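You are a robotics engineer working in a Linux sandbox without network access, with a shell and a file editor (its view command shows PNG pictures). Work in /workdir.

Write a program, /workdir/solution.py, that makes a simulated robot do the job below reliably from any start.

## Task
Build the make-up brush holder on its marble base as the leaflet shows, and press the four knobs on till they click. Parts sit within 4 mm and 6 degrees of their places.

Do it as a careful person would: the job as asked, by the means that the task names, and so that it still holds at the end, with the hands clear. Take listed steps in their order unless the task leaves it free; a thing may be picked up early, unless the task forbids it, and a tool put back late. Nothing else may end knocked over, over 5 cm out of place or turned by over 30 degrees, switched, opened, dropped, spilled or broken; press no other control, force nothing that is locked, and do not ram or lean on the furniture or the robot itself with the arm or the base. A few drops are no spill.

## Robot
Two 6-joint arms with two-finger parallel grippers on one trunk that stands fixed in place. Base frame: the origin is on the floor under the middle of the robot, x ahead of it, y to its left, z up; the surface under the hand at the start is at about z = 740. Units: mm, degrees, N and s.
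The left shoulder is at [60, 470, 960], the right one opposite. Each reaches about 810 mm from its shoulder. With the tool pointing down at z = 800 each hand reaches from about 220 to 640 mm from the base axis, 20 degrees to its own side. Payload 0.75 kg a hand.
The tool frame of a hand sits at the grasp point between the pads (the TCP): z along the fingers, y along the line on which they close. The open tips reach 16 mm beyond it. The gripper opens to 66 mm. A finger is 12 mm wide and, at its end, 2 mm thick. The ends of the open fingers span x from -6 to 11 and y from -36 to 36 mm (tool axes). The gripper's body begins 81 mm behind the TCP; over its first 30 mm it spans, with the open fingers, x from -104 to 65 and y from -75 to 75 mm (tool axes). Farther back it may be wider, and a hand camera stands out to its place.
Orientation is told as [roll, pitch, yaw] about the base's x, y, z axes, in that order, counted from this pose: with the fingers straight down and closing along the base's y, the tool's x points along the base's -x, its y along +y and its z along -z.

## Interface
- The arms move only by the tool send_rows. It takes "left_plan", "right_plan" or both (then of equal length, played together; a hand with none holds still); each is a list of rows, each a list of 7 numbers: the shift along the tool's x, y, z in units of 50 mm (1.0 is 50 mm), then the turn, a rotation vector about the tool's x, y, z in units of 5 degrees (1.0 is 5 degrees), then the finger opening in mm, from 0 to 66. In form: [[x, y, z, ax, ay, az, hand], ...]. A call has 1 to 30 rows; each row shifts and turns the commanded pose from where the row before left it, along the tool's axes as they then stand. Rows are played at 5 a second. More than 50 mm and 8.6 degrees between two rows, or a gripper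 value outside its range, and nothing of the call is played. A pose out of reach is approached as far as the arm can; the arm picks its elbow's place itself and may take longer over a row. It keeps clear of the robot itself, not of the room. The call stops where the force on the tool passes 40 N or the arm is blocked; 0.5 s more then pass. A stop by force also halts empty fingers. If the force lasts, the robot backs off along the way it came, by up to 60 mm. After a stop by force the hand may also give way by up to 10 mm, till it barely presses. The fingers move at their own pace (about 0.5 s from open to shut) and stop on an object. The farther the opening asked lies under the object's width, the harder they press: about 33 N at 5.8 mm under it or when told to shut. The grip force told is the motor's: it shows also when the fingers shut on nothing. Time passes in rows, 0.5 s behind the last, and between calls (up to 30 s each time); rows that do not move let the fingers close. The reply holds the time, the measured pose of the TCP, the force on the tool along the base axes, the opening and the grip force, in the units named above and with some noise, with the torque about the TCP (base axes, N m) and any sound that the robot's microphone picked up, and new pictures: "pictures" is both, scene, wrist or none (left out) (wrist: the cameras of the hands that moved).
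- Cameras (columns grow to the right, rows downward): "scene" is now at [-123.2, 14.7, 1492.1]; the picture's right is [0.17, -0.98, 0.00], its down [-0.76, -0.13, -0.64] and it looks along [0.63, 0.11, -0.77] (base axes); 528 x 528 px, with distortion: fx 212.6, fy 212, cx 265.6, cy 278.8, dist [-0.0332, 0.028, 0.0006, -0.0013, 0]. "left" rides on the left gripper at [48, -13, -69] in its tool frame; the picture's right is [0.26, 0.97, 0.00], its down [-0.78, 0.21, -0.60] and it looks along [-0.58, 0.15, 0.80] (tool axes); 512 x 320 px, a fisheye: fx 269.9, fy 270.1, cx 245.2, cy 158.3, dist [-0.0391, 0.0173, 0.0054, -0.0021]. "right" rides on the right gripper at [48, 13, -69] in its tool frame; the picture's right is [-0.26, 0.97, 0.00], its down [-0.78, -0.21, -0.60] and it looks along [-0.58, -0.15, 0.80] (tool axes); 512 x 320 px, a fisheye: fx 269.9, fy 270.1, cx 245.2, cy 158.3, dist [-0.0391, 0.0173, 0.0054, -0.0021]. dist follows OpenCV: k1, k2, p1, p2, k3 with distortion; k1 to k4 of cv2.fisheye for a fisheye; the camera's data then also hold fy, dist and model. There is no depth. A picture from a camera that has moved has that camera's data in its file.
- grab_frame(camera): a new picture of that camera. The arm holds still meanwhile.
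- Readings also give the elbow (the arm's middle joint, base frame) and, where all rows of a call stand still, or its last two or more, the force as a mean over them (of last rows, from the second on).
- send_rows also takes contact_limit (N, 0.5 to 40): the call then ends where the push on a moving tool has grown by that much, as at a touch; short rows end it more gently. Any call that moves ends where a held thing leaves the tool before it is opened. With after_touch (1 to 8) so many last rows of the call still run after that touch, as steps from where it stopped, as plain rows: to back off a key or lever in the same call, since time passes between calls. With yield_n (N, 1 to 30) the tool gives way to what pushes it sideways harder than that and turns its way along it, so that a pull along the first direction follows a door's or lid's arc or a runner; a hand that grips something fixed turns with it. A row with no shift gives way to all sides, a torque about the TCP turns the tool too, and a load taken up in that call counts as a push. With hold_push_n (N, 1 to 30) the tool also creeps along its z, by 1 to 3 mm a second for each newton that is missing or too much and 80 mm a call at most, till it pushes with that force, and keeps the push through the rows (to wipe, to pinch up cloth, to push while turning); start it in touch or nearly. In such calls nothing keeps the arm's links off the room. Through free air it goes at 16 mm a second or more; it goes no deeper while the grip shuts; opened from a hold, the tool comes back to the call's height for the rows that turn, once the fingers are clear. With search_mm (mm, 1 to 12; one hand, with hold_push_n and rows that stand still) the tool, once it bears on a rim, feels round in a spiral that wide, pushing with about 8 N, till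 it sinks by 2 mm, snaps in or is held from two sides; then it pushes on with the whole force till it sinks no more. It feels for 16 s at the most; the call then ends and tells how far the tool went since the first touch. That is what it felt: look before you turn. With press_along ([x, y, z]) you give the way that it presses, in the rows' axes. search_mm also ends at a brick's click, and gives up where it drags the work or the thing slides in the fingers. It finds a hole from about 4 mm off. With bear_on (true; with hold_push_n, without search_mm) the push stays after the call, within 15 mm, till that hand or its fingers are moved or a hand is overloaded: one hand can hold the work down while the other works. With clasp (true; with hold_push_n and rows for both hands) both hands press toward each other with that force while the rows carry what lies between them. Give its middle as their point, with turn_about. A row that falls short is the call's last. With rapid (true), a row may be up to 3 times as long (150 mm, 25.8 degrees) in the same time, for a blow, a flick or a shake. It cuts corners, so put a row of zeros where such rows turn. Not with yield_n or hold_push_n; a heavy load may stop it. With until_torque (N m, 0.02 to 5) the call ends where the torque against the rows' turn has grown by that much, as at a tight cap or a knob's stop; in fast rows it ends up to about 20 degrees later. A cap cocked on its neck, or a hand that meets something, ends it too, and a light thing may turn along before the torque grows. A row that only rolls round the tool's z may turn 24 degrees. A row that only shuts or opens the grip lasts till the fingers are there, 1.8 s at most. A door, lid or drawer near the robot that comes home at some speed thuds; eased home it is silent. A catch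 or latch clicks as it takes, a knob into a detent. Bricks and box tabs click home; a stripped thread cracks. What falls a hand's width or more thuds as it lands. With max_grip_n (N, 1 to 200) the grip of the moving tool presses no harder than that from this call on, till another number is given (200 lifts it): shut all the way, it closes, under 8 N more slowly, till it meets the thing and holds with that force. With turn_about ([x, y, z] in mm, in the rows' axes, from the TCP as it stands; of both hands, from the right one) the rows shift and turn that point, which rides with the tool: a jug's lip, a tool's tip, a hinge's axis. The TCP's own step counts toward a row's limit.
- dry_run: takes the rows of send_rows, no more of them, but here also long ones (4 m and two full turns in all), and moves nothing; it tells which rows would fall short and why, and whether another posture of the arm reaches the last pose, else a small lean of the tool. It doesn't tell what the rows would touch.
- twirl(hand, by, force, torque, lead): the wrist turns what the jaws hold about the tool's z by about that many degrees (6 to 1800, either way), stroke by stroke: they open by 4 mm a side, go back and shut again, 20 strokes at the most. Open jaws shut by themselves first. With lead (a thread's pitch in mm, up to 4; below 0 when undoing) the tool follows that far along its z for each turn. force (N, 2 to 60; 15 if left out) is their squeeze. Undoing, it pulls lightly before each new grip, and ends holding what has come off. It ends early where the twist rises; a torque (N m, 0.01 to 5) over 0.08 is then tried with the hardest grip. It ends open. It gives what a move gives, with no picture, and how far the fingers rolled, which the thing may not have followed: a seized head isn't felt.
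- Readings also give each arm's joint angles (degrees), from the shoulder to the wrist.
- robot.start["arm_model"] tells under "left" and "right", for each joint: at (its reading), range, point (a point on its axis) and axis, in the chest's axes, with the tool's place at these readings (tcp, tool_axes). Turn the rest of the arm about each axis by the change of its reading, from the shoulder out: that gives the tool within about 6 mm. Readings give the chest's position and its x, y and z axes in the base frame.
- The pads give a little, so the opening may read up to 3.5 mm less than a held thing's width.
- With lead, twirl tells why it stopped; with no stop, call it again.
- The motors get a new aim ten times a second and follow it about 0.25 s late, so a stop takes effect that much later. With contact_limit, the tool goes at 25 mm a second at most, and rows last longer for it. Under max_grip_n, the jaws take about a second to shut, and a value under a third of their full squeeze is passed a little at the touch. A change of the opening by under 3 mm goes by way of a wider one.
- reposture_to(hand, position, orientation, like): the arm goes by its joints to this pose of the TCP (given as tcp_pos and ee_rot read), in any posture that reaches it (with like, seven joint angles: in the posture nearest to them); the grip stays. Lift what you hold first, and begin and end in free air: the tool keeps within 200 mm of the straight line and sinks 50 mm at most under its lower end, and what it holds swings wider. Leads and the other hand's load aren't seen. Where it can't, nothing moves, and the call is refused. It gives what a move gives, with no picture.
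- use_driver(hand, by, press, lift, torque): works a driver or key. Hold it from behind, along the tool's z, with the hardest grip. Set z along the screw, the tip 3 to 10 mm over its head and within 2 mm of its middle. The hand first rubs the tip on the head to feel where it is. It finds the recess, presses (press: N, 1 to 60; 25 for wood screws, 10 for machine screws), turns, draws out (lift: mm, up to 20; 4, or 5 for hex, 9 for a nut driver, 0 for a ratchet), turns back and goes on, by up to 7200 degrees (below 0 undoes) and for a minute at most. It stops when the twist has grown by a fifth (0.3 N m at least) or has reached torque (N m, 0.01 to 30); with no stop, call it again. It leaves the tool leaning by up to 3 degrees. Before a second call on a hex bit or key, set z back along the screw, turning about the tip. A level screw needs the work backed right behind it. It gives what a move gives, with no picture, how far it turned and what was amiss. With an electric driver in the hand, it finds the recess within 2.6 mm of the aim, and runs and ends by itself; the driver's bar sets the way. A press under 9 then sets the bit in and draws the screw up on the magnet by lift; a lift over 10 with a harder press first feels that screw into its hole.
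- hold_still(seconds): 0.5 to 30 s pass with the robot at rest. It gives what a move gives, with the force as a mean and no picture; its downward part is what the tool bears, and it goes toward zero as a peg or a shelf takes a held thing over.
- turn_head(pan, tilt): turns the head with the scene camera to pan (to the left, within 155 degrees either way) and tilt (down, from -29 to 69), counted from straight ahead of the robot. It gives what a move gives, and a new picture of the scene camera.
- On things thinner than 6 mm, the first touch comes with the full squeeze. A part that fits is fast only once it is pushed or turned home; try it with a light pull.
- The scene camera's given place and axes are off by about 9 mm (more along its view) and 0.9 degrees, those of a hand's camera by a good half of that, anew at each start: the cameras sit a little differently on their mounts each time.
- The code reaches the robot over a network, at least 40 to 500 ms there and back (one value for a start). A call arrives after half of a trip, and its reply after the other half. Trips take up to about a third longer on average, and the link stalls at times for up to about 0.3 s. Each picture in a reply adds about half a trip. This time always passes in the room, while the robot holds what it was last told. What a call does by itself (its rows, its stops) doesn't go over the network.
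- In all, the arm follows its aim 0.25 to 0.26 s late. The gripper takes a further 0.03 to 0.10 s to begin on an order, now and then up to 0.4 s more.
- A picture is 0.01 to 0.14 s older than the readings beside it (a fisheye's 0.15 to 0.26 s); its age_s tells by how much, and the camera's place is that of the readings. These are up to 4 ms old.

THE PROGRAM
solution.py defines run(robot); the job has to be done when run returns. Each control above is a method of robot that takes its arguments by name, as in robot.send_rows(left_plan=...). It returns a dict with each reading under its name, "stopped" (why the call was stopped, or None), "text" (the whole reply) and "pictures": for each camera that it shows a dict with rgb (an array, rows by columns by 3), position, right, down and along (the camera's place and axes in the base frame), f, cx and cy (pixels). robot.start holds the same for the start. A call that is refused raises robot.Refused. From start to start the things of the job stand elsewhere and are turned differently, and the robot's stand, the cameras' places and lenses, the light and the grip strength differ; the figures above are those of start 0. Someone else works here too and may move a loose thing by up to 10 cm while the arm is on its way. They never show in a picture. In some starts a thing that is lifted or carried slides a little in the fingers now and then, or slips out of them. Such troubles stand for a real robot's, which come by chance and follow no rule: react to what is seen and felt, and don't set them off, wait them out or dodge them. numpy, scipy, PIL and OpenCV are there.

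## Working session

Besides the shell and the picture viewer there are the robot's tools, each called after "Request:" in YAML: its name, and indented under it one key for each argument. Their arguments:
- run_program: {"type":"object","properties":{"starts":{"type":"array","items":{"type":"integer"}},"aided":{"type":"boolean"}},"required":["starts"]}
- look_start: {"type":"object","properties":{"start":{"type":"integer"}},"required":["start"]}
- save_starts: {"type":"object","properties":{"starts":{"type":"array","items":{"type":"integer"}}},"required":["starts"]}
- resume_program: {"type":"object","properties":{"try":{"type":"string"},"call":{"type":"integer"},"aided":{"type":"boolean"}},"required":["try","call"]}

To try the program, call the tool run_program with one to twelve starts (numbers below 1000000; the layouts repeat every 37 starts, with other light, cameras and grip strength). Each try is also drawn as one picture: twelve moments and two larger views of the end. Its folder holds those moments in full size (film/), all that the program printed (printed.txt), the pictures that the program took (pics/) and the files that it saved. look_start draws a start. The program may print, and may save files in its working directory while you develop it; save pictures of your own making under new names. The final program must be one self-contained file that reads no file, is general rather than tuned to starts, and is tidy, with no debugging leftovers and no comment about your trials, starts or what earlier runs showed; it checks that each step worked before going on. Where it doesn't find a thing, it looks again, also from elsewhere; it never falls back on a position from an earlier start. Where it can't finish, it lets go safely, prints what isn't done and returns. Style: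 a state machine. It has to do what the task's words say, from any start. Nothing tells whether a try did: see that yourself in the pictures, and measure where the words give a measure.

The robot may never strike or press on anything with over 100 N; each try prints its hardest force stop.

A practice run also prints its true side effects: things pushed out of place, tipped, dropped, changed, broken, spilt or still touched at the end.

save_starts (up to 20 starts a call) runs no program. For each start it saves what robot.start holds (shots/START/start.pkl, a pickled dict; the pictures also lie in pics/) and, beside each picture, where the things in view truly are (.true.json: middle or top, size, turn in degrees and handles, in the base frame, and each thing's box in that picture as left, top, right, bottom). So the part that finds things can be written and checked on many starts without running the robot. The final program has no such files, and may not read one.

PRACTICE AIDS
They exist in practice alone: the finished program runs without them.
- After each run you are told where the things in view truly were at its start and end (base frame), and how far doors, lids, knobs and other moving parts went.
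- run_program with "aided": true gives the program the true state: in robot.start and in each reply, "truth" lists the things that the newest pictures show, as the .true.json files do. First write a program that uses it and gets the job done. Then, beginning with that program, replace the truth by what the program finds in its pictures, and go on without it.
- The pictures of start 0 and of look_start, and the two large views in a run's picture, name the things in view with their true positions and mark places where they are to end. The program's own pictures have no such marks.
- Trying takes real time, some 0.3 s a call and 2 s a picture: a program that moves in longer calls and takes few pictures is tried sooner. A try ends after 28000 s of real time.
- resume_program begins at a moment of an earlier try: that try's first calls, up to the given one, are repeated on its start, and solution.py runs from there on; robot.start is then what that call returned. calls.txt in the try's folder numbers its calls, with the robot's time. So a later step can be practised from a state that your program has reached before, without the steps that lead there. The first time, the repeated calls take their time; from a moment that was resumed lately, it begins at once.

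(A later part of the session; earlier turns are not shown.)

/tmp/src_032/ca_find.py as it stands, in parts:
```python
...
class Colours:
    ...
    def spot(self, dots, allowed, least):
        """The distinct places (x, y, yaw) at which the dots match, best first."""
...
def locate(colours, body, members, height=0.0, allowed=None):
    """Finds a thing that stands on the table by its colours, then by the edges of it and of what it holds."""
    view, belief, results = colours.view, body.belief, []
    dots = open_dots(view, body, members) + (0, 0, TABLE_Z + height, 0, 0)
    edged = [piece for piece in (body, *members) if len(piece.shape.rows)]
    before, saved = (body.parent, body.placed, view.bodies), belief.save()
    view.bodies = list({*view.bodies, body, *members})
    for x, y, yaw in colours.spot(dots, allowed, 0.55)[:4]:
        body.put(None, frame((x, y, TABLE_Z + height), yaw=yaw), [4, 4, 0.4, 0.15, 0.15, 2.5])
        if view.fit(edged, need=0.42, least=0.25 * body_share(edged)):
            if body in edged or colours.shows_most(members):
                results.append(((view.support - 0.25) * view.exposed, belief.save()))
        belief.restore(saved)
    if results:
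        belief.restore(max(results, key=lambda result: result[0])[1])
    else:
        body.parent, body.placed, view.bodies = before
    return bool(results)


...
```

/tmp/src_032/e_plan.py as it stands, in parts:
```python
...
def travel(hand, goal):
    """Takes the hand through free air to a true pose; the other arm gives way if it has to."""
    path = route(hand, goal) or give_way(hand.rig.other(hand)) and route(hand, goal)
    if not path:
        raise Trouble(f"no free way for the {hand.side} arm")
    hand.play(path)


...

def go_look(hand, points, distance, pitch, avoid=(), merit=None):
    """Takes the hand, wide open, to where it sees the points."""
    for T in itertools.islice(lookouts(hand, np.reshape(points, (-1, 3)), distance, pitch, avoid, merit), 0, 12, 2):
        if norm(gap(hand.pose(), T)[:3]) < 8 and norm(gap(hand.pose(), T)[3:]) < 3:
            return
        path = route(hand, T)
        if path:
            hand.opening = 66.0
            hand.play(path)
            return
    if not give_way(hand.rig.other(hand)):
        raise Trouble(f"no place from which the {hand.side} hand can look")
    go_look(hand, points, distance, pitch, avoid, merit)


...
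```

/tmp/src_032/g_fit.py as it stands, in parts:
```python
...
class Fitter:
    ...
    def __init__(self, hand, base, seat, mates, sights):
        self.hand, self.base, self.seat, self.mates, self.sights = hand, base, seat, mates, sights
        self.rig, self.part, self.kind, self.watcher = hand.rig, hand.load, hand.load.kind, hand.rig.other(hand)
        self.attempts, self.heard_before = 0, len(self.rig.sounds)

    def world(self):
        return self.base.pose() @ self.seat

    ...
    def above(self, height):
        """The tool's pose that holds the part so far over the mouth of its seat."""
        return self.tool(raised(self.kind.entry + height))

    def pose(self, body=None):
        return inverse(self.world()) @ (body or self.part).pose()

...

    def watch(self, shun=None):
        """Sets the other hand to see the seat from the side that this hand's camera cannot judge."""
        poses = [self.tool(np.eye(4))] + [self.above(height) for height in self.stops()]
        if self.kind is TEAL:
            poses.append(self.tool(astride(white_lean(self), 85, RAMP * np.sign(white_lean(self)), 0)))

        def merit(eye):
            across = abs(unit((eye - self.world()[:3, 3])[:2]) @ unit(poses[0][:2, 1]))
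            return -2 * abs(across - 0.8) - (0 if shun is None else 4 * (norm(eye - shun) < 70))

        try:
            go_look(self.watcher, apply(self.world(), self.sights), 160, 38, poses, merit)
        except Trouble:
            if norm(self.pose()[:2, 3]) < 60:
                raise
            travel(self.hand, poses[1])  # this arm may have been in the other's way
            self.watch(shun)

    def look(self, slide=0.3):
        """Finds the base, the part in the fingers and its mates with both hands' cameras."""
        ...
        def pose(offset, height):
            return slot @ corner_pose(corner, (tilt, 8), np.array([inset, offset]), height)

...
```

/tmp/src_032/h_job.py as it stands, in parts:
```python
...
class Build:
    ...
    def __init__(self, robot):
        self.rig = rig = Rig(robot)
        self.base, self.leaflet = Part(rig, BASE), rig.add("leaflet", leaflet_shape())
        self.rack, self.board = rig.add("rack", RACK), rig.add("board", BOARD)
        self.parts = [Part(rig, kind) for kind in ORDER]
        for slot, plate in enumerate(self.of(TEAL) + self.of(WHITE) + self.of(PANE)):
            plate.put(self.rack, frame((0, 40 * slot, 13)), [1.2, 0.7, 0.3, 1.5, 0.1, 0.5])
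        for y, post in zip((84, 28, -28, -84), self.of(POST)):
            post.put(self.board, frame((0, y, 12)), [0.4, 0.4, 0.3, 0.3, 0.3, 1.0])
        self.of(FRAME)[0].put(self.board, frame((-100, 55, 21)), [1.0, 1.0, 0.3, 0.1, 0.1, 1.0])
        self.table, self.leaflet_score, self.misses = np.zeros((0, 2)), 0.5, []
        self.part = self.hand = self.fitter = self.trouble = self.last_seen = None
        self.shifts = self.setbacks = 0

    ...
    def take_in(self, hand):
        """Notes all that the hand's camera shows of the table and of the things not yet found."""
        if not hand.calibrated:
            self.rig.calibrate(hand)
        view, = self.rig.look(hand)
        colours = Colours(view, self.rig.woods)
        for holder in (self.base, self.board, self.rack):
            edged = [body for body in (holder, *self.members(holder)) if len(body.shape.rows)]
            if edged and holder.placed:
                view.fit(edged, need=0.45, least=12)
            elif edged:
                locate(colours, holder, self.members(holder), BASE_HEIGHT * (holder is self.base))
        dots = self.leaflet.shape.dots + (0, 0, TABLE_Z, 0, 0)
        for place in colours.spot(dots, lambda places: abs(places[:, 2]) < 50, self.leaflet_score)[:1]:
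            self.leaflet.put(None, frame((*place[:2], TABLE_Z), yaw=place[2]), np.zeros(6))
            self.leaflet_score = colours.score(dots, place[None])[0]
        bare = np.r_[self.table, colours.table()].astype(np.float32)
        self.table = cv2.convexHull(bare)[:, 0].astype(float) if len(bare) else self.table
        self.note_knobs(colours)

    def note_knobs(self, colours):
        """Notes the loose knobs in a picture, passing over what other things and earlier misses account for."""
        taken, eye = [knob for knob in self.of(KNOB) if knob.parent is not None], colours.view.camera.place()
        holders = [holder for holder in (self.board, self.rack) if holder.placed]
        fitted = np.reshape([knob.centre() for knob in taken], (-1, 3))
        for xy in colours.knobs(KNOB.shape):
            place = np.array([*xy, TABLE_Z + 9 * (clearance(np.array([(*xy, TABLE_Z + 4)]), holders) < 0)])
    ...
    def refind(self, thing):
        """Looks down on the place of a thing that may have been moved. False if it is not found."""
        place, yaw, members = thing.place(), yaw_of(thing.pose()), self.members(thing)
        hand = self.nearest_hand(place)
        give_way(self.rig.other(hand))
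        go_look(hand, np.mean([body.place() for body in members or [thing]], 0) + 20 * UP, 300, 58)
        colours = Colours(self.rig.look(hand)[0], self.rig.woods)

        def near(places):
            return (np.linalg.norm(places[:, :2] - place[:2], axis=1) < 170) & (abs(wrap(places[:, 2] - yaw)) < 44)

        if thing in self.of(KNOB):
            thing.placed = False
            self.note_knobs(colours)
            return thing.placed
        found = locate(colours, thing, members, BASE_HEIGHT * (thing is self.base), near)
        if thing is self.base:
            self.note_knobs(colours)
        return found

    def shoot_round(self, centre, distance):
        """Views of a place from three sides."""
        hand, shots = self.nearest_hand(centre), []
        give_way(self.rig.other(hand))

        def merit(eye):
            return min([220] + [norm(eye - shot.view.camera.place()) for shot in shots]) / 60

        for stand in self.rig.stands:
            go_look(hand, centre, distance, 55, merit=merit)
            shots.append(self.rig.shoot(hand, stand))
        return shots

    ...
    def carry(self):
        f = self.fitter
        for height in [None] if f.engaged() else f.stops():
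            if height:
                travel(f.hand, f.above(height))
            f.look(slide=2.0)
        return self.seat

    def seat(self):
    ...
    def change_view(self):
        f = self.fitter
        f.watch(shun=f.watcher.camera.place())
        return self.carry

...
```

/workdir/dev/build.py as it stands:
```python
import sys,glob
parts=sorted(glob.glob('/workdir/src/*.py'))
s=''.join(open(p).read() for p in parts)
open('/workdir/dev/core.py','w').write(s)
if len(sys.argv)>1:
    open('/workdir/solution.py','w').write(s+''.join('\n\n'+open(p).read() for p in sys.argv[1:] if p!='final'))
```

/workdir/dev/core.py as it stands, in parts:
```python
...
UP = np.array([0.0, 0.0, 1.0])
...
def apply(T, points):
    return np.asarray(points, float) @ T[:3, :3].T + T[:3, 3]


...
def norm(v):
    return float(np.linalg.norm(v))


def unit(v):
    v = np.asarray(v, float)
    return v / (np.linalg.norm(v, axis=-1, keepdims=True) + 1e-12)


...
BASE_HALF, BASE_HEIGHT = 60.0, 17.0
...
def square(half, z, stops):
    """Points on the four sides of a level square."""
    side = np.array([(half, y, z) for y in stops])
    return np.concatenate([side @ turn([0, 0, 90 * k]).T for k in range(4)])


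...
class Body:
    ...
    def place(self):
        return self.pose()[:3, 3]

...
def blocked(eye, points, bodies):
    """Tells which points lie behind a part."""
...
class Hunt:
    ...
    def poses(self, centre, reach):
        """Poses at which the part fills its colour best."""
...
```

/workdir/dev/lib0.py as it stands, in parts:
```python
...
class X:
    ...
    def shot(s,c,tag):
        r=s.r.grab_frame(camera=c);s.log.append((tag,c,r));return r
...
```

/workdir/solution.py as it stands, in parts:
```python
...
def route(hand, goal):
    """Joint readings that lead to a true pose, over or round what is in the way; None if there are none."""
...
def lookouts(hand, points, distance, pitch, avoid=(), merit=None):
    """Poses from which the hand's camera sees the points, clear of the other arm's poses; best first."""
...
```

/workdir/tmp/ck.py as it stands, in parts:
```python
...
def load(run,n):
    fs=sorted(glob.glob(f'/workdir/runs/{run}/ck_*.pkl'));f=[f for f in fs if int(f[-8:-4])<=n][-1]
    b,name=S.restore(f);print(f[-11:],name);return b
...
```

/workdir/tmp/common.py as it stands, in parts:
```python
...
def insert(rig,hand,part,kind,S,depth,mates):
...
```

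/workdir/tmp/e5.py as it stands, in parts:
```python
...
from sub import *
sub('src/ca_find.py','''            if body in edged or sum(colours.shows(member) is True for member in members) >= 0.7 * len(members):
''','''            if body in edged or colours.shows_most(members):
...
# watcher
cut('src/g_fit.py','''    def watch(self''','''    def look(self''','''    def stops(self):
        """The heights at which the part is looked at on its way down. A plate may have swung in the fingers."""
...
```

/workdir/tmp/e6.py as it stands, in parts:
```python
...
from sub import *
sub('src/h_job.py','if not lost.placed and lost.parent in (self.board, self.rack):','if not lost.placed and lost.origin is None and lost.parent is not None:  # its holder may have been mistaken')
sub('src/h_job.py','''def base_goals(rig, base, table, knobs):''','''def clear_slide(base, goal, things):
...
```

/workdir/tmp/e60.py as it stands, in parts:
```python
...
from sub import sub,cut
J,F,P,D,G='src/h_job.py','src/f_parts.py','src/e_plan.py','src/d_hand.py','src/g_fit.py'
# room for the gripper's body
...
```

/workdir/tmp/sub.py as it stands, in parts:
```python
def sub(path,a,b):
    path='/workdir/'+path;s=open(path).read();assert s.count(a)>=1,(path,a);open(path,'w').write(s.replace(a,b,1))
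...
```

```bash
cd /workdir; python - <<'E'
import sys;sys.path.insert(0,'tmp')
from sub import *
sub('src/g_fit.py','''        def merit(eye):
            across = abs(unit((eye - self.world()[:3, 3])[:2]) @ unit(poses[0][:2, 1]))
            return -2 * abs(across - 0.8) - (0 if shun is None else 4 * (norm(eye - shun) < 70))
''','''        rim = apply(self.base.pose(), square(BASE_HALF, 0, (0, BASE_HALF)))

        def merit(eye):
            across = abs(unit((eye - self.world()[:3, 3])[:2]) @ unit(poses[0][:2, 1]))
            tried = sum(norm(eye - place) < 70 for place in self.shunned)
            return -2 * abs(across - 0.8) - 4 * tried - 4 * blocked(eye, rim, [self.rig.deck]).mean()
''')
sub('src/g_fit.py','def watch(self, shun=None):','def watch(self):')
sub('src/g_fit.py','''            self.watch(shun)
''','''            self.watch()
        self.post = self.watcher.camera.place()
''')
sub('src/g_fit.py','''        self.attempts, self.heard_before = 0, len(self.rig.sounds)
''','''        self.attempts, self.heard_before = 0, len(self.rig.sounds)
        self.post, self.shunned = self.watcher.camera.place(), []
''')
sub('src/h_job.py','''        f.watch(shun=f.watcher.camera.place())
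''','''        f.shunned = [*f.shunned[-1:], f.post]
        f.watch()
''')
sub('src/h_job.py','''                travel(f.hand, f.above(height))
            f.look(slide=2.0)''','''                travel(f.hand, f.above(height))
            if norm(f.watcher.camera.place() - f.post) > 40:  # it has had to give way
                f.watch()
            f.look(slide=2.0)''')
sub('src/h_job.py','''        go_look(hand, np.mean([body.place() for body in members or [thing]], 0) + 20 * UP, 300, 58)
''','''        middle = np.mean([body.place() for body in members or [thing]], 0) + 20 * UP
        go_look(hand, middle, 300, 58, merit=away_from(self.vain_eyes))
''')
sub('src/h_job.py','''            self.note_knobs(colours)
            return thing.placed
        found = locate(colours, thing, members, BASE_HEIGHT * (thing is self.base), near)
        if thing is self.base:
            self.note_knobs(colours)
        return found
''','''            self.note_knobs(colours)
            return thing.placed
        found = locate(colours, thing, members, BASE_HEIGHT * (thing is self.base), near)
        self.vain_eyes = [] if found else self.vain_eyes + [hand.camera.place()]
        if thing is self.base:
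            self.note_knobs(colours)
        return found
''')
sub('src/h_job.py','''
        def merit(eye):
            return min([220] + [norm(eye - shot.view.camera.place()) for shot in shots]) / 60

        for stand in self.rig.stands:
            go_look(hand, centre, distance, 55, merit=merit)
''','''        for stand in self.rig.stands:
            go_look(hand, centre, distance, 55, merit=away_from([shot.view.camera.place() for shot in shots]))
''')
sub('src/h_job.py','''self.table, self.leaflet_score, self.misses = np.zeros((0, 2)), 0.5, []''','''self.table, self.leaflet_score, self.misses, self.vain_eyes = np.zeros((0, 2)), 0.5, [], []''')
sub('src/e_plan.py','''def go_look(''','''def away_from(eyes):
    """A merit for lookouts that favours a new side."""
    return lambda eye: min([220] + [norm(eye - other) for other in eyes]) / 60


def go_look(''')
sub('src/ca_find.py','colours.spot(dots, allowed, 0.55)[:4]','colours.spot(dots, allowed, 0.55 if allowed is None else 0.4)[:4]')
E
sed -i 's/self\.post\b/self.lookout/g; s/f\.post\b/f.lookout/g' src/g_fit.py src/h_job.py; grep -n "lookout\b" src/*.py; grep -n "def blocked" -A14 src/*.py; grep -n "\.watch(" src/*.py
```

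```text
src/g_fit.py:59:        self.lookout, self.shunned = self.watcher.camera.place(), []
src/g_fit.py:122:        self.lookout = self.watcher.camera.place()
src/h_job.py:430:            if norm(f.watcher.camera.place() - f.lookout) > 40:  # it has had to give way
src/h_job.py:453:        f.shunned = [*f.shunned[-1:], f.lookout]
src/c_filter.py:168:def blocked(eye, points, bodies):
src/c_filter.py-169-    """Tells which points lie behind a part."""
src/c_filter.py-170-    result = np.zeros(len(points), bool)
src/c_filter.py-171-    for body in bodies if len(points) else ():
src/c_filter.py-172-        into = inverse(body.pose())
src/c_filter.py-173-        origin = apply(into, eye)
src/c_filter.py-174-        ray = apply(into, points) - origin + 1e-9
src/c_filter.py-175-        boxes = np.reshape(body.shape.boxes, (-1, 2, 3))
src/c_filter.py-176-        a, b = (boxes[:, None, 0] + 0.2 - origin) / ray, (boxes[:, None, 1] - 0.2 - origin) / ray
src/c_filter.py-177-        enter, leave = np.minimum(a, b).max(-1), np.maximum(a, b).min(-1)
src/c_filter.py-178-        result |= ((enter < leave) & (enter < 1) & (leave > 0)).any(0)
src/c_filter.py-179-    return result
src/c_filter.py-180-
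src/c_filter.py-181-
src/c_filter.py-182-class View:
src/g_fit.py:121:            self.watch()
src/h_job.py:422:        self.fitter.watch()
src/h_job.py:431:                f.watch()
src/h_job.py:454:        f.watch()
```

```bash
cd /workdir; python tmp/lint.py; python dev/build.py tmp/dbg.py; rm -rf /tmp/src_033; cp -r src /tmp/src_033; cd tmp; cat > t80.py <<'E'
from ck import *
b=load('032_start165',535);f=b.fitter;f.shunned=[]
import solution as S
def fake(hand,points,distance,pitch,avoid=(),merit=None):
    for T in itertools.islice(lookouts(hand, np.reshape(points, (-1, 3)), distance, pitch, avoid, merit), 0, 6, 2):
        eye=(T@hand.camera.local)[:3,3];print(eye,blocked(eye,apply(b.base.pose(), square(BASE_HALF, 0, (0, BASE_HALF))),[b.rig.deck]).mean(),route(hand,T) is not None)
S.go_look=fake;f.watch()
E
python t80.py
```

```text
ck_0535.pkl carry
[ 154.   356.2 1035.2] 0.0 True
[ 209.9  370.8 1035.2] 0.0 True
[ 103.8  327.5 1035.2] 0.25 True
```

Request:
run_program:
  starts: [182,186,190,193,196,197,198,200,201,202,203,204]

```text
start 182: the program ran to its end; ended at 1057 s after 619 calls; force stops 0; side effects: none; picture: runs/033_start182/film.png
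truly, at the start (base frame, mm): marble base middle [525.0, 224.0, 748.0], turned 11.0 degrees; pink pane middle [375.0, 570.0, 795.0], turned 4.0 degrees; pink pane middle [378.0, 530.0, 795.0], turned 4.0 degrees; pink pane middle [381.0, 490.0, 795.0], turned 4.0 degrees; pink pane middle [384.0, 451.0, 795.0], turned 4.0 degrees; white divider middle [387.0, 411.0, 793.0], turned 4.0 degrees; teal divider middle [390.0, 371.0, 793.0], turned 4.0 degrees; grooved post middle [485.0, 69.0, 808.0], turned -90.0 degrees; grooved post middle [485.0, 13.0, 808.0], turned -90.0 degrees; grooved post middle [485.0, -43.0, 808.0], turned -90.0 degrees; grooved post middle [485.0, -99.0, 808.0], turned -90.0 degrees; top frame middle [385.0, 40.0, 764.0], turned -90.0 degrees; pearl knob middle [289.0, -152.0, 749.0], turned -130.0 degrees; pearl knob middle [563.0, -198.0, 749.0], turned -86.0 degrees; pearl knob middle [384.0, 223.0, 749.0], turned -114.0 degrees; pearl knob middle [513.0, -273.0, 749.0], turned -63.0 degrees
truly, at the end (base frame, mm): marble base middle [277.0, 199.0, 748.0], turned -14.0 degrees; pink pane middle [234.0, 209.0, 799.0], turned -104.0 degrees; pink pane middle [288.0, 242.0, 799.0], turned -14.0 degrees; pink pane middle [266.0, 156.0, 799.0], turned -14.0 degrees; pink pane middle [320.0, 188.0, 799.0], turned -104.0 degrees; white divider middle [278.0, 199.0, 793.0], turned -14.0 degrees; teal divider middle [277.0, 199.0, 793.0], turned 76.0 degrees; grooved post middle [310.0, 146.0, 801.0], turned -104.0 degrees; grooved post middle [331.0, 231.0, 801.0], turned -104.0 degrees; grooved post middle [224.0, 167.0, 801.0], turned -104.0 degrees; grooved post middle [245.0, 253.0, 801.0], turned -104.0 degrees; top frame middle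 [277.0, 200.0, 844.0], turned -14.0 degrees; pearl knob middle [310.0, 146.0, 856.0], turned 60.0 degrees; pearl knob middle [331.0, 231.0, 856.0], turned 109.0 degrees; pearl knob middle [245.0, 253.0, 856.0], turned 63.0 degrees; pearl knob middle [224.0, 167.0, 856.0], turned -103.0 degrees
The holder is built.

start 186: the program ran to its end; ended at 905 s after 529 calls; force stops 0; side effects: none; picture: runs/033_start186/film.png
truly, at the start (base frame, mm): marble base middle [406.0, 120.0, 748.0], turned 126.0 degrees; pink pane middle [372.0, 460.0, 795.0], turned 8.0 degrees; pink pane middle [377.0, 420.0, 795.0], turned 8.0 degrees; pink pane middle [382.0, 381.0, 795.0], turned 8.0 degrees; pink pane middle [388.0, 341.0, 795.0], turned 8.0 degrees; white divider middle [393.0, 302.0, 793.0], turned 8.0 degrees; teal divider middle [398.0, 262.0, 793.0], turned 8.0 degrees; grooved post middle [490.0, -28.0, 808.0], turned -89.0 degrees; grooved post middle [490.0, -84.0, 808.0], turned -89.0 degrees; grooved post middle [491.0, -140.0, 808.0], turned -89.0 degrees; grooved post middle [491.0, -196.0, 808.0], turned -89.0 degrees; top frame middle [390.0, -58.0, 764.0], turned -89.0 degrees; pearl knob middle [328.0, -193.0, 758.0], turned 70.0 degrees; pearl knob middle [275.0, -149.0, 749.0], turned -21.0 degrees; pearl knob middle [546.0, 65.0, 749.0], turned 144.0 degrees; pearl knob middle [673.0, -137.0, 749.0], turned -178.0 degrees
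truly, at the end (base frame, mm): marble base middle [303.0, 107.0, 748.0], turned 153.0 degrees; pink pane middle [265.0, 127.0, 799.0], turned -117.0 degrees; pink pane middle [324.0, 146.0, 799.0], turned -27.0 degrees; pink pane middle [283.0, 67.0, 799.0], turned -28.0 degrees; pink pane middle [343.0, 87.0, 799.0], turned -117.0 degrees; white divider middle [303.0, 106.0, 793.0], turned -27.0 degrees; teal divider middle [303.0, 106.0, 793.0], turned 62.0 degrees; grooved post middle [284.0, 166.0, 801.0], turned -27.0 degrees; grooved post middle [363.0, 126.0, 801.0], turned -27.0 degrees; grooved post middle [244.0, 88.0, 801.0], turned -27.0 degrees; grooved post middle [322.0, 47.0, 801.0], turned -117.0 degrees; top frame middle [303.0, 107.0, 844.0], turned -118.0 degrees; pearl knob middle [363.0, 126.0, 856.0], turned 164.0 degrees; pearl knob middle [244.0, 88.0, 856.0], turned -108.0 degrees; pearl knob middle [322.0, 47.0, 856.0], turned 178.0 degrees; pearl knob middle [284.0, 166.0, 856.0], turned -165.0 degrees
The holder is built.

start 190: the program ran to its end; ended at 915 s after 559 calls; force stops 0; side effects: none; picture: runs/033_start190/film.png
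truly, at the start (base frame, mm): marble base middle [350.0, 122.0, 748.0], turned 35.0 degrees; pink pane middle [482.0, 455.0, 795.0], turned 2.0 degrees; pink pane middle [484.0, 415.0, 795.0], turned 2.0 degrees; pink pane middle [486.0, 375.0, 795.0], turned 2.0 degrees; pink pane middle [487.0, 335.0, 795.0], turned 2.0 degrees; white divider middle [489.0, 295.0, 793.0], turned 2.0 degrees; teal divider middle [491.0, 255.0, 793.0], turned 2.0 degrees; grooved post middle [535.0, -31.0, 808.0], turned -90.0 degrees; grooved post middle [535.0, -87.0, 808.0], turned -90.0 degrees; grooved post middle [535.0, -143.0, 808.0], turned -90.0 degrees; grooved post middle [535.0, -199.0, 808.0], turned -90.0 degrees; top frame middle [435.0, -60.0, 764.0], turned -90.0 degrees; pearl knob middle [615.0, -180.0, 749.0], turned -158.0 degrees; pearl knob middle [484.0, -307.0, 749.0], turned -168.0 degrees; pearl knob middle [598.0, -4.0, 749.0], turned -140.0 degrees; post board middle [463.0, -115.0, 751.0], turned -90.0 degrees
truly, at the end (base frame, mm): marble base middle [315.0, 71.0, 748.0], turned 36.0 degrees; pink pane middle [290.0, 107.0, 799.0], turned -144.0 degrees; pink pane middle [351.0, 96.0, 799.0], turned -55.0 degrees; pink pane middle [279.0, 45.0, 799.0], turned -54.0 degrees; pink pane middle [341.0, 35.0, 799.0], turned -144.0 degrees; white divider middle [315.0, 70.0, 793.0], turned -54.0 degrees; teal divider middle [315.0, 70.0, 793.0], turned 36.0 degrees; grooved post middle [325.0, 132.0, 801.0], turned -54.0 degrees; grooved post middle [377.0, 61.0, 801.0], turned -54.0 degrees; grooved post middle [254.0, 81.0, 801.0], turned -54.0 degrees; grooved post middle [305.0, 9.0, 801.0], turned -144.0 degrees; top frame middle [315.0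, 71.0, 844.0], turned -54.0 degrees; pearl knob middle [325.0, 132.0, 856.0], turned -102.0 degrees; pearl knob middle [254.0, 81.0, 856.0], turned -154.0 degrees; pearl knob middle [305.0, 9.0, 856.0], turned -125.0 degrees; pearl knob middle [377.0, 61.0, 856.0], turned 71.0 degrees
The holder is built.

start 193: the program ran to its end; ended at 907 s after 643 calls; force stops 0; side effects: none; picture: runs/033_start193/film.png
truly, at the start (base frame, mm): marble base middle [401.0, 81.0, 748.0], turned 76.0 degrees; pink pane middle [461.0, 405.0, 795.0], turned 4.0 degrees; pink pane middle [464.0, 365.0, 795.0], turned 4.0 degrees; pink pane middle [467.0, 326.0, 795.0], turned 4.0 degrees; pink pane middle [470.0, 286.0, 795.0], turned 4.0 degrees; white divider middle [473.0, 246.0, 793.0], turned 4.0 degrees; teal divider middle [476.0, 206.0, 793.0], turned 4.0 degrees; grooved post middle [534.0, -72.0, 808.0], turned -91.0 degrees; grooved post middle [533.0, -128.0, 808.0], turned -91.0 degrees; grooved post middle [532.0, -184.0, 808.0], turned -91.0 degrees; grooved post middle [531.0, -240.0, 808.0], turned -91.0 degrees; top frame middle [434.0, -99.0, 764.0], turned -91.0 degrees; pearl knob middle [513.0, -298.0, 749.0], turned 84.0 degrees; pearl knob middle [294.0, 63.0, 749.0], turned 154.0 degrees; pearl knob middle [355.0, -297.0, 749.0], turned -130.0 degrees; pearl knob middle [555.0, 81.0, 749.0], turned -121.0 degrees
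truly, at the end (base frame, mm): marble base middle [351.0, 68.0, 748.0], turned 79.0 degrees; pink pane middle [308.0, 77.0, 799.0], turned -101.0 degrees; pink pane middle [360.0, 111.0, 799.0], turned -11.0 degrees; pink pane middle [343.0, 25.0, 799.0], turned -12.0 degrees; pink pane middle [395.0, 60.0, 799.0], turned -101.0 degrees; white divider middle [352.0, 68.0, 793.0], turned -11.0 degrees; teal divider middle [351.0, 67.0, 793.0], turned 79.0 degrees; grooved post middle [403.0, 103.0, 801.0], turned -11.0 degrees; grooved post middle [316.0, 120.0, 801.0], turned -11.0 degrees; grooved post middle [386.0, 17.0, 801.0], turned -10.0 degrees; grooved post middle [300.0, 34.0, 801.0], turned -101.0 degrees; top frame middle [351.0, 68.0, 844.0], turned -101.0 degrees; pearl knob middle [300.0, 34.0, 856.0], turned 73.0 degrees; pearl knob middle [403.0, 103.0, 856.0], turned 143.0 degrees; pearl knob middle [316.0, 120.0, 856.0], turned 173.0 degrees; pearl knob middle [386.0, 17.0, 856.0], turned 150.0 degrees
The holder is built.

start 196: the program ran to its end; ended at 1153 s after 698 calls; force stops 0; side effects: none; picture: runs/033_start196/film.png
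truly, at the start (base frame, mm): marble base middle [511.0, 82.0, 748.0], turned 22.0 degrees; pink pane middle [444.0, 412.0, 795.0], turned 3.0 degrees; pink pane middle [446.0, 372.0, 795.0], turned 3.0 degrees; pink pane middle [449.0, 332.0, 795.0], turned 3.0 degrees; pink pane middle [451.0, 292.0, 795.0], turned 3.0 degrees; white divider middle [453.0, 252.0, 793.0], turned 3.0 degrees; teal divider middle [455.0, 212.0, 793.0], turned 3.0 degrees; grooved post middle [535.0, -81.0, 808.0], turned -90.0 degrees; grooved post middle [535.0, -137.0, 808.0], turned -90.0 degrees; grooved post middle [535.0, -193.0, 808.0], turned -90.0 degrees; grooved post middle [535.0, -249.0, 808.0], turned -90.0 degrees; top frame middle [435.0, -110.0, 764.0], turned -90.0 degrees; pearl knob middle [716.0, -210.0, 749.0], turned 45.0 degrees; pearl knob middle [480.0, -341.0, 749.0], turned 171.0 degrees; pearl knob middle [314.0, -58.0, 749.0], turned 106.0 degrees; pane board middle [450.0, 311.0, 752.0], turned -87.0 degrees
truly, at the end (base frame, mm): marble base middle [327.0, 56.0, 748.0], turned 31.0 degrees; pink pane middle [305.0, 94.0, 799.0], turned -149.0 degrees; pink pane middle [289.0, 34.0, 799.0], turned -59.0 degrees; pink pane middle [365.0, 79.0, 799.0], turned -59.0 degrees; pink pane middle [350.0, 19.0, 799.0], turned -149.0 degrees; white divider middle [327.0, 55.0, 793.0], turned 121.0 degrees; teal divider middle [327.0, 56.0, 793.0], turned -149.0 degrees; grooved post middle [342.0, 117.0, 801.0], turned -59.0 degrees; grooved post middle [388.0, 41.0, 801.0], turned -60.0 degrees; grooved post middle [267.0, 71.0, 801.0], turned -59.0 degrees; grooved post middle [312.0, -5.0, 801.0], turned -59.0 degrees; top frame middle [327.0,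 55.0, 844.0], turned -59.0 degrees; pearl knob middle [342.0, 117.0, 856.0], turned -158.0 degrees; pearl knob middle [312.0, -5.0, 856.0], turned -6.0 degrees; pearl knob middle [267.0, 71.0, 856.0], turned -178.0 degrees; pearl knob middle [388.0, 41.0, 856.0], turned -45.0 degrees
The holder is built.

start 197: the program ran to its end; ended at 972 s after 628 calls; force stops 0; side effects: none; picture: runs/033_start197/film.png
truly, at the start (base frame, mm): marble base middle [486.0, 68.0, 748.0], turned -98.0 degrees; pink pane middle [537.0, 419.0, 795.0], turned 0.0 degrees; pink pane middle [538.0, 379.0, 795.0], turned 0.0 degrees; pink pane middle [538.0, 339.0, 795.0], turned 0.0 degrees; pink pane middle [538.0, 299.0, 795.0], turned 0.0 degrees; white divider middle [539.0, 259.0, 793.0], turned 0.0 degrees; teal divider middle [539.0, 219.0, 793.0], turned 0.0 degrees; grooved post middle [585.0, -81.0, 808.0], turned -90.0 degrees; grooved post middle [585.0, -137.0, 808.0], turned -90.0 degrees; grooved post middle [585.0, -193.0, 808.0], turned -90.0 degrees; grooved post middle [585.0, -249.0, 808.0], turned -90.0 degrees; top frame middle [485.0, -110.0, 764.0], turned -90.0 degrees; pearl knob middle [329.0, 22.0, 749.0], turned -167.0 degrees; pearl knob middle [652.0, 74.0, 749.0], turned -82.0 degrees; pearl knob middle [383.0, -171.0, 749.0], turned 31.0 degrees; post board middle [513.0, -165.0, 751.0], turned -90.0 degrees
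truly, at the end (base frame, mm): marble base middle [367.0, 41.0, 748.0], turned -98.0 degrees; pink pane middle [373.0, 84.0, 799.0], turned -8.0 degrees; pink pane middle [324.0, 47.0, 799.0], turned -97.0 degrees; pink pane middle [411.0, 35.0, 799.0], turned -97.0 degrees; pink pane middle [362.0, -3.0, 799.0], turned -8.0 degrees; white divider middle [368.0, 40.0, 793.0], turned -98.0 degrees; teal divider middle [368.0, 40.0, 793.0], turned 172.0 degrees; grooved post middle [417.0, 78.0, 801.0], turned -7.0 degrees; grooved post middle [330.0, 90.0, 801.0], turned -8.0 degrees; grooved post middle [405.0, -9.0, 801.0], turned -8.0 degrees; grooved post middle [318.0, 3.0, 801.0], turned 82.0 degrees; top frame middle [367.0, 40.0, 844.0], turned -8.0 degrees; pearl knob middle [330.0, 90.0, 856.0], turned 102.0 degrees; pearl knob middle [417.0, 78.0, 856.0], turned -65.0 degrees; pearl knob middle [405.0, -9.0, 856.0], turned -20.0 degrees; pearl knob middle [318.0, 3.0, 856.0], turned 94.0 degrees
The holder is built.

start 198: the program ran to its end; ended at 869 s after 620 calls; force stops 0; side effects: none; picture: runs/033_start198/film.png
truly, at the start (base frame, mm): marble base middle [399.0, 74.0, 748.0], turned -116.0 degrees; pink pane middle [395.0, 413.0, 795.0], turned 12.0 degrees; pink pane middle [403.0, 374.0, 795.0], turned 12.0 degrees; pink pane middle [412.0, 335.0, 795.0], turned 12.0 degrees; pink pane middle [421.0, 296.0, 795.0], turned 12.0 degrees; white divider middle [429.0, 257.0, 793.0], turned 12.0 degrees; teal divider middle [438.0, 218.0, 793.0], turned 12.0 degrees; grooved post middle [535.0, -81.0, 808.0], turned -90.0 degrees; grooved post middle [535.0, -137.0, 808.0], turned -90.0 degrees; grooved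 post middle [535.0, -193.0, 808.0], turned -90.0 degrees; grooved post middle [535.0, -249.0, 808.0], turned -90.0 degrees; top frame middle [435.0, -110.0, 764.0], turned -90.0 degrees; pearl knob middle [683.0, -293.0, 749.0], turned 169.0 degrees; pearl knob middle [546.0, -42.0, 758.0], turned 145.0 degrees; pearl knob middle [296.0, -209.0, 749.0], turned -103.0 degrees; pearl knob middle [340.0, -246.0, 749.0], turned 106.0 degrees
truly, at the end (base frame, mm): marble base middle [370.0, 67.0, 748.0], turned -115.0 degrees; pink pane middle [331.0, 86.0, 799.0], turned -115.0 degrees; pink pane middle [389.0, 107.0, 799.0], turned -26.0 degrees; pink pane middle [352.0, 27.0, 799.0], turned -25.0 degrees; pink pane middle [410.0, 49.0, 799.0], turned -115.0 degrees; white divider middle [370.0, 67.0, 793.0], turned -25.0 degrees; teal divider middle [370.0, 67.0, 793.0], turned 65.0 degrees; grooved post middle [428.0, 89.0, 801.0], turned -25.0 degrees; grooved post middle [349.0, 126.0, 801.0], turned -25.0 degrees; grooved post middle [391.0, 9.0, 801.0], turned -25.0 degrees; grooved post middle [312.0, 46.0, 801.0], turned -115.0 degrees; top frame middle [370.0, 67.0, 844.0], turned -115.0 degrees; pearl knob middle [428.0, 89.0, 856.0], turned -107.0 degrees; pearl knob middle [312.0, 46.0, 856.0], turned 111.0 degrees; pearl knob middle [391.0, 9.0, 856.0], turned -117.0 degrees; pearl knob middle [349.0, 126.0, 856.0], turned 31.0 degrees
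The holder is built.

start 200: the program ran to its end; ended at 885 s after 562 calls; force stops 0; side effects: none; picture: runs/033_start200/film.png
truly, at the start (base frame, mm): marble base middle [459.0, 75.0, 748.0], turned -79.0 degrees; pink pane middle [426.0, 401.0, 795.0], turned 20.0 degrees; pink pane middle [440.0, 364.0, 795.0], turned 20.0 degrees; pink pane middle [453.0, 326.0, 795.0], turned 20.0 degrees; pink pane middle [467.0, 288.0, 795.0], turned 20.0 degrees; white divider middle [480.0, 251.0, 793.0], turned 20.0 degrees; teal divider middle [494.0, 213.0, 793.0], turned 20.0 degrees; grooved post middle [516.0, -78.0, 808.0], turned -89.0 degrees; grooved post middle [516.0, -134.0, 808.0], turned -89.0 degrees; grooved post middle [517.0, -190.0, 808.0], turned -89.0 degrees; grooved post middle [517.0, -246.0, 808.0], turned -89.0 degrees; top frame middle [416.0, -108.0, 764.0], turned -89.0 degrees; pearl knob middle [291.0, -311.0, 749.0], turned 0.0 degrees; pearl knob middle [601.0, 76.0, 749.0], turned 161.0 degrees; post board middle [444.0, -162.0, 751.0], turned -89.0 degrees; pane board middle [460.0, 306.0, 752.0], turned -70.0 degrees
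truly, at the end (base frame, mm): marble base middle [353.0, 46.0, 748.0], turned -91.0 degrees; pink pane middle [355.0, 90.0, 799.0], turned -1.0 degrees; pink pane middle [310.0, 48.0, 799.0], turned -91.0 degrees; pink pane middle [397.0, 46.0, 799.0], turned -92.0 degrees; pink pane middle [353.0, 3.0, 799.0], turned -2.0 degrees; white divider middle [353.0, 46.0, 793.0], turned -92.0 degrees; teal divider middle [353.0, 46.0, 793.0], turned 179.0 degrees; grooved post middle [399.0, 90.0, 801.0], turned -1.0 degrees; grooved post middle [310.0, 92.0, 801.0], turned -1.0 degrees; grooved post middle [396.0, 1.0, 801.0], turned -1.0 degrees; grooved post middle [308.0, 3.0, 801.0], turned -1.0 degrees; top frame middle [353.0, 46.0, 844.0], turned -1.0 degrees; pearl knob middle [308.0, 3.0, 856.0], turned 38.0 degrees; pearl knob middle [310.0, 92.0, 856.0], turned -82.0 degrees; pearl knob middle [396.0, 1.0, 856.0], turned 79.0 degrees; pane board middle [460.0, 306.0, 752.0], turned -70.0 degrees
The holder is built.

start 201: the program ran to its end; ended at 1020 s after 581 calls; force stops 0; side effects: none; picture: runs/033_start201/film.png
truly, at the start (base frame, mm): marble base middle [414.0, 182.0, 748.0], turned 54.0 degrees; pink pane middle [484.0, 516.0, 795.0], turned -10.0 degrees; pink pane middle [478.0, 477.0, 795.0], turned -10.0 degrees; pink pane middle [471.0, 437.0, 795.0], turned -10.0 degrees; pink pane middle [464.0, 398.0, 795.0], turned -10.0 degrees; white divider middle [457.0, 359.0, 793.0], turned -10.0 degrees; teal divider middle [450.0, 319.0, 793.0], turned -10.0 degrees; grooved post middle [507.0, 17.0, 808.0], turned -90.0 degrees; grooved post middle [507.0, -39.0, 808.0], turned -90.0 degrees; grooved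 post middle [507.0, -95.0, 808.0], turned -90.0 degrees; grooved post middle [508.0, -151.0, 808.0], turned -90.0 degrees; top frame middle [407.0, -13.0, 764.0], turned -90.0 degrees; pearl knob middle [564.0, -4.0, 749.0], turned 148.0 degrees; pearl knob middle [294.0, 86.0, 749.0], turned 30.0 degrees; pearl knob middle [452.0, -231.0, 749.0], turned 152.0 degrees; post board middle [435.0, -68.0, 751.0], turned -90.0 degrees
truly, at the end (base frame, mm): marble base middle [305.0, 149.0, 748.0], turned 70.0 degrees; pink pane middle [263.0, 164.0, 799.0], turned -111.0 degrees; pink pane middle [320.0, 191.0, 799.0], turned -20.0 degrees; pink pane middle [290.0, 108.0, 799.0], turned -20.0 degrees; pink pane middle [346.0, 135.0, 799.0], turned -110.0 degrees; white divider middle [305.0, 149.0, 793.0], turned -20.0 degrees; teal divider middle [305.0, 149.0, 793.0], turned 70.0 degrees; grooved post middle [331.0, 93.0, 801.0], turned -20.0 degrees; grooved post middle [361.0, 176.0, 801.0], turned -110.0 degrees; grooved post middle [278.0, 206.0, 801.0], turned -20.0 degrees; grooved post middle [248.0, 123.0, 801.0], turned -20.0 degrees; top frame middle [304.0, 150.0, 844.0], turned -20.0 degrees; pearl knob middle [278.0, 206.0, 856.0], turned -34.0 degrees; pearl knob middle [331.0, 93.0, 856.0], turned -160.0 degrees; pearl knob middle [248.0, 123.0, 856.0], turned -75.0 degrees; pearl knob middle [361.0, 176.0, 856.0], turned 162.0 degrees
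The holder is built.

start 202: the program ran to its end; ended at 846 s after 566 calls; force stops 0; side effects: none; picture: runs/033_start202/film.png
truly, at the start (base frame, mm): marble base middle [519.0, 119.0, 748.0], turned -71.0 degrees; pink pane middle [414.0, 461.0, 795.0], turned 11.0 degrees; pink pane middle [422.0, 422.0, 795.0], turned 11.0 degrees; pink pane middle [430.0, 383.0, 795.0], turned 11.0 degrees; pink pane middle [437.0, 343.0, 795.0], turned 11.0 degrees; white divider middle [445.0, 304.0, 793.0], turned 11.0 degrees; teal divider middle [453.0, 265.0, 793.0], turned 11.0 degrees; grooved post middle [429.0, -42.0, 808.0], turned -85.0 degrees; grooved post middle [433.0, -98.0, 808.0], turned -85.0 degrees; grooved post middle [438.0, -154.0, 808.0], turned -85.0 degrees; grooved post middle [443.0, -209.0, 808.0], turned -85.0 degrees; top frame middle [331.0, -79.0, 764.0], turned -85.0 degrees; pearl knob middle [361.0, 31.0, 749.0], turned -121.0 degrees; pearl knob middle [628.0, -212.0, 749.0], turned -155.0 degrees; pearl knob middle [573.0, -67.0, 749.0], turned 41.0 degrees; pearl knob middle [440.0, -337.0, 749.0], turned 139.0 degrees
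truly, at the end (base frame, mm): marble base middle [274.0, 72.0, 748.0], turned -75.0 degrees; pink pane middle [262.0, 115.0, 799.0], turned 15.0 degrees; pink pane middle [231.0, 61.0, 799.0], turned -75.0 degrees; pink pane middle [316.0, 84.0, 799.0], turned -75.0 degrees; pink pane middle [285.0, 30.0, 799.0], turned 15.0 degrees; white divider middle [274.0, 72.0, 793.0], turned -75.0 degrees; teal divider middle [274.0, 72.0, 793.0], turned -165.0 degrees; grooved post middle [327.0, 41.0, 801.0], turned 15.0 degrees; grooved post middle [305.0, 126.0, 801.0], turned -75.0 degrees; grooved post middle [220.0, 104.0, 801.0], turned 15.0 degrees; grooved post middle [242.0, 19.0, 801.0], turned -75.0 degrees; top frame middle [273.0, 72.0, 844.0], turned 15.0 degrees; pearl knob middle [327.0, 41.0, 856.0], turned -107.0 degrees; pearl knob middle [220.0, 104.0, 856.0], turned -99.0 degrees; pearl knob middle [305.0, 126.0, 856.0], turned 76.0 degrees; pearl knob middle [242.0, 19.0, 856.0], turned -145.0 degrees
The holder is built.

start 203: the program ran to its end; ended at 929 s after 577 calls; force stops 0; side effects: none; picture: runs/033_start203/film.png
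truly, at the start (base frame, mm): marble base middle [557.0, 82.0, 748.0], turned 177.0 degrees; pink pane middle [440.0, 419.0, 795.0], turned -4.0 degrees; pink pane middle [437.0, 379.0, 795.0], turned -4.0 degrees; pink pane middle [435.0, 339.0, 795.0], turned -4.0 degrees; pink pane middle [432.0, 299.0, 795.0], turned -4.0 degrees; white divider middle [429.0, 259.0, 793.0], turned -4.0 degrees; teal divider middle [426.0, 219.0, 793.0], turned -4.0 degrees; grooved post middle [483.0, -70.0, 808.0], turned -83.0 degrees; grooved post middle [490.0, -126.0, 808.0], turned -83.0 degrees; grooved post middle [498.0, -181.0, 808.0], turned -83.0 degrees; grooved post middle [505.0, -237.0, 808.0], turned -83.0 degrees; top frame middle [388.0, -112.0, 764.0], turned -83.0 degrees; pearl knob middle [304.0, -336.0, 749.0], turned -169.0 degrees; pearl knob middle [457.0, -187.0, 758.0], turned 118.0 degrees; pearl knob middle [565.0, -439.0, 749.0], turned -27.0 degrees; pearl knob middle [393.0, -222.0, 758.0], turned 159.0 degrees
truly, at the end (base frame, mm): marble base middle [355.0, 43.0, 748.0], turned -180.0 degrees; pink pane middle [355.0, 88.0, 799.0], turned 0.0 degrees; pink pane middle [311.0, 44.0, 799.0], turned -90.0 degrees; pink pane middle [399.0, 44.0, 799.0], turned -89.0 degrees; pink pane middle [355.0, -1.0, 799.0], turned 0.0 degrees; white divider middle [355.0, 43.0, 793.0], turned -90.0 degrees; teal divider middle [355.0, 43.0, 793.0], turned 180.0 degrees; grooved post middle [398.0, 88.0, 801.0], turned 0.0 degrees; grooved post middle [310.0, 87.0, 801.0], turned 0.0 degrees; grooved post middle [399.0, 0.0, 801.0], turned 0.0 degrees; grooved post middle [311.0, -1.0, 801.0], turned -90.0 degrees; top frame middle [354.0, 43.0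, 844.0], turned 0.0 degrees; pearl knob middle [399.0, 0.0, 856.0], turned 81.0 degrees; pearl knob middle [398.0, 88.0, 856.0], turned -172.0 degrees; pearl knob middle [311.0, -1.0, 856.0], turned 43.0 degrees; pearl knob middle [310.0, 87.0, 856.0], turned -112.0 degrees
The holder is built.

start 204: the program ran to its end; ended at 855 s after 585 calls; force stops 0; side effects: none; picture: runs/033_start204/film.png
truly, at the start (base frame, mm): marble base middle [320.0, 65.0, 748.0], turned 10.0 degrees; pink pane middle [455.0, 403.0, 795.0], turned -7.0 degrees; pink pane middle [451.0, 363.0, 795.0], turned -7.0 degrees; pink pane middle [446.0, 323.0, 795.0], turned -7.0 degrees; pink pane middle [441.0, 283.0, 795.0], turned -7.0 degrees; white divider middle [437.0, 244.0, 793.0], turned -7.0 degrees; teal divider middle [432.0, 204.0, 793.0], turned -7.0 degrees; grooved post middle [422.0, -75.0, 808.0], turned -75.0 degrees; grooved post middle [437.0, -130.0, 808.0], turned -75.0 degrees; grooved post middle [451.0, -184.0, 808.0], turned -75.0 degrees; grooved post middle [465.0, -238.0, 808.0], turned -75.0 degrees; top frame middle [333.0, -129.0, 764.0], turned -75.0 degrees; pearl knob middle [440.0, 39.0, 749.0], turned -118.0 degrees; pearl knob middle [317.0, -270.0, 758.0], turned -5.0 degrees; pearl knob middle [395.0, -46.0, 758.0], turned 177.0 degrees; pearl knob middle [517.0, -300.0, 749.0], turned 126.0 degrees
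truly, at the end (base frame, mm): marble base middle [305.0, 41.0, 748.0], turned 11.0 degrees; pink pane middle [297.0, 84.0, 799.0], turned 11.0 degrees; pink pane middle [262.0, 33.0, 799.0], turned -79.0 degrees; pink pane middle [349.0, 49.0, 799.0], turned -79.0 degrees; pink pane middle [314.0, -3.0, 799.0], turned 11.0 degrees; white divider middle [305.0, 40.0, 793.0], turned -79.0 degrees; teal divider middle [306.0, 40.0, 793.0], turned -169.0 degrees; grooved post middle [340.0, 92.0, 801.0], turned 12.0 degrees; grooved post middle [254.0, 75.0, 801.0], turned 101.0 degrees; grooved post middle [357.0, 6.0, 801.0], turned 11.0 degrees; grooved post middle [270.0, -11.0, 801.0], turned -80.0 degrees; top frame middle [305.0, 40.0, 844.0], turned -79.0 degrees; pearl knob middle [357.0, 6.0, 856.0], turned -127.0 degrees; pearl knob middle [340.0, 92.0, 856.0], turned 105.0 degrees; pearl knob middle [254.0, 75.0, 856.0], turned 128.0 degrees; pearl knob middle [270.0, -11.0, 856.0], turned 58.0 degrees
The holder is built.
```

```bash
cd /workdir; python tmp/s.py 033 2>&1 | cut -c1-420; grep -c snap runs/033_*/log.txt | cut -d: -f2 | tr '\n' ' '; grep -h "left at" runs/033_start200/log.txt | tail -4
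```

```text
033_start182 mv slide W1 T1 P1 P1 P1 P1 p1 p1 p1 p1 F1 mv mv <knob may lie on its side>@485 study:90 K1 K1 K1 K1 END 1056s
033_start186 slide W1 T1 P1 P1 P1 P1 p1 p1 p1 p1 F1 K1 < knob is not where it should be>@437 K1 K1 K1 END 905s
033_start190 slide W1 T1 P2 P1 P1 P1 p1 p1 p1 p1 F1 K1 K1 K1 K1 END 915s
033_start193 mv slide W1 T1 slide P5 P2 P1 P1 p1 p1 p1 p1 F1 K1 K1 K1 < knob is not where it should be>@610 K1 END 906s
033_start196 slide mv W1 T1 P2 P1 P2 P1 p2 p1 p1 p1 F1 K1 K1 < knob is not where it should be>@561 <knob may lie on its side>@569 study:0 K2 K4 END 1152s
033_start197 mv slide W1 T2 P2 P1 P1 P1 p1 p1 p1 p1 F1 <knob or its seat is out of reach>@486 < knob is not where it should be>@494+ K1 K1 < knob is not where it should be>@563 K1 K1 END 972s
033_start198 slide W1 T1 P1 P1 P1 P1 p1 p1 p1 p1 F1 < knob is not where it should be>@430 <knob or its seat is out of reach>@435 <there is no room to take knob>@438 K1 K1 K1 <a part was not found>@572 K1 END 869s
033_start200 < marble base is not where it should be>@36 slide W1 T1 P1 P2 P1 P1 p1 p1 p1 p1 F1 K1 K1 K1 K1 END 885s
033_start201 mv slide slide W1 T1 P1 P1 P1 P1 p1 p1 p1 p1 F1 K1 < knob is not where it should be>@493 K1 K1 K1 END 1020s
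033_start202 mv slide W1 T1 P1 P1 P1 P1 p1 p1 p1 p1 F1 K1 K1 K1 K1 END 846s
033_start203 slide W1 T1 P3 P1 P1 P1 p1 p1 p1 p1 F1 <knob or its seat is out of reach>@430 K1 K1 K1 < knob is not where it should be>@520 <knob may lie on its side>@528 study:0 K1 END 929s
033_start204 slide W1 T1 P1 P2 P1 P1 p1 p1 p1 p1 F1 <knob or its seat is out of reach>@435 K1 K1 K2 <knob may lie on its side>@541 study:0 K1 END 856s
4 4 4 4 4 4 4 4 4 4 4 4    left at [ 1.   0.3  0.9  0.   0.  -0. ]
   left at [ 0.1  0.4  1.   0.  -0.   0. ]
   left at [-0.1  0.   0.7  0.  -0.   0. ]
   left at [ 0.4 -0.3  0.7  0.  -0.  -0. ]
```

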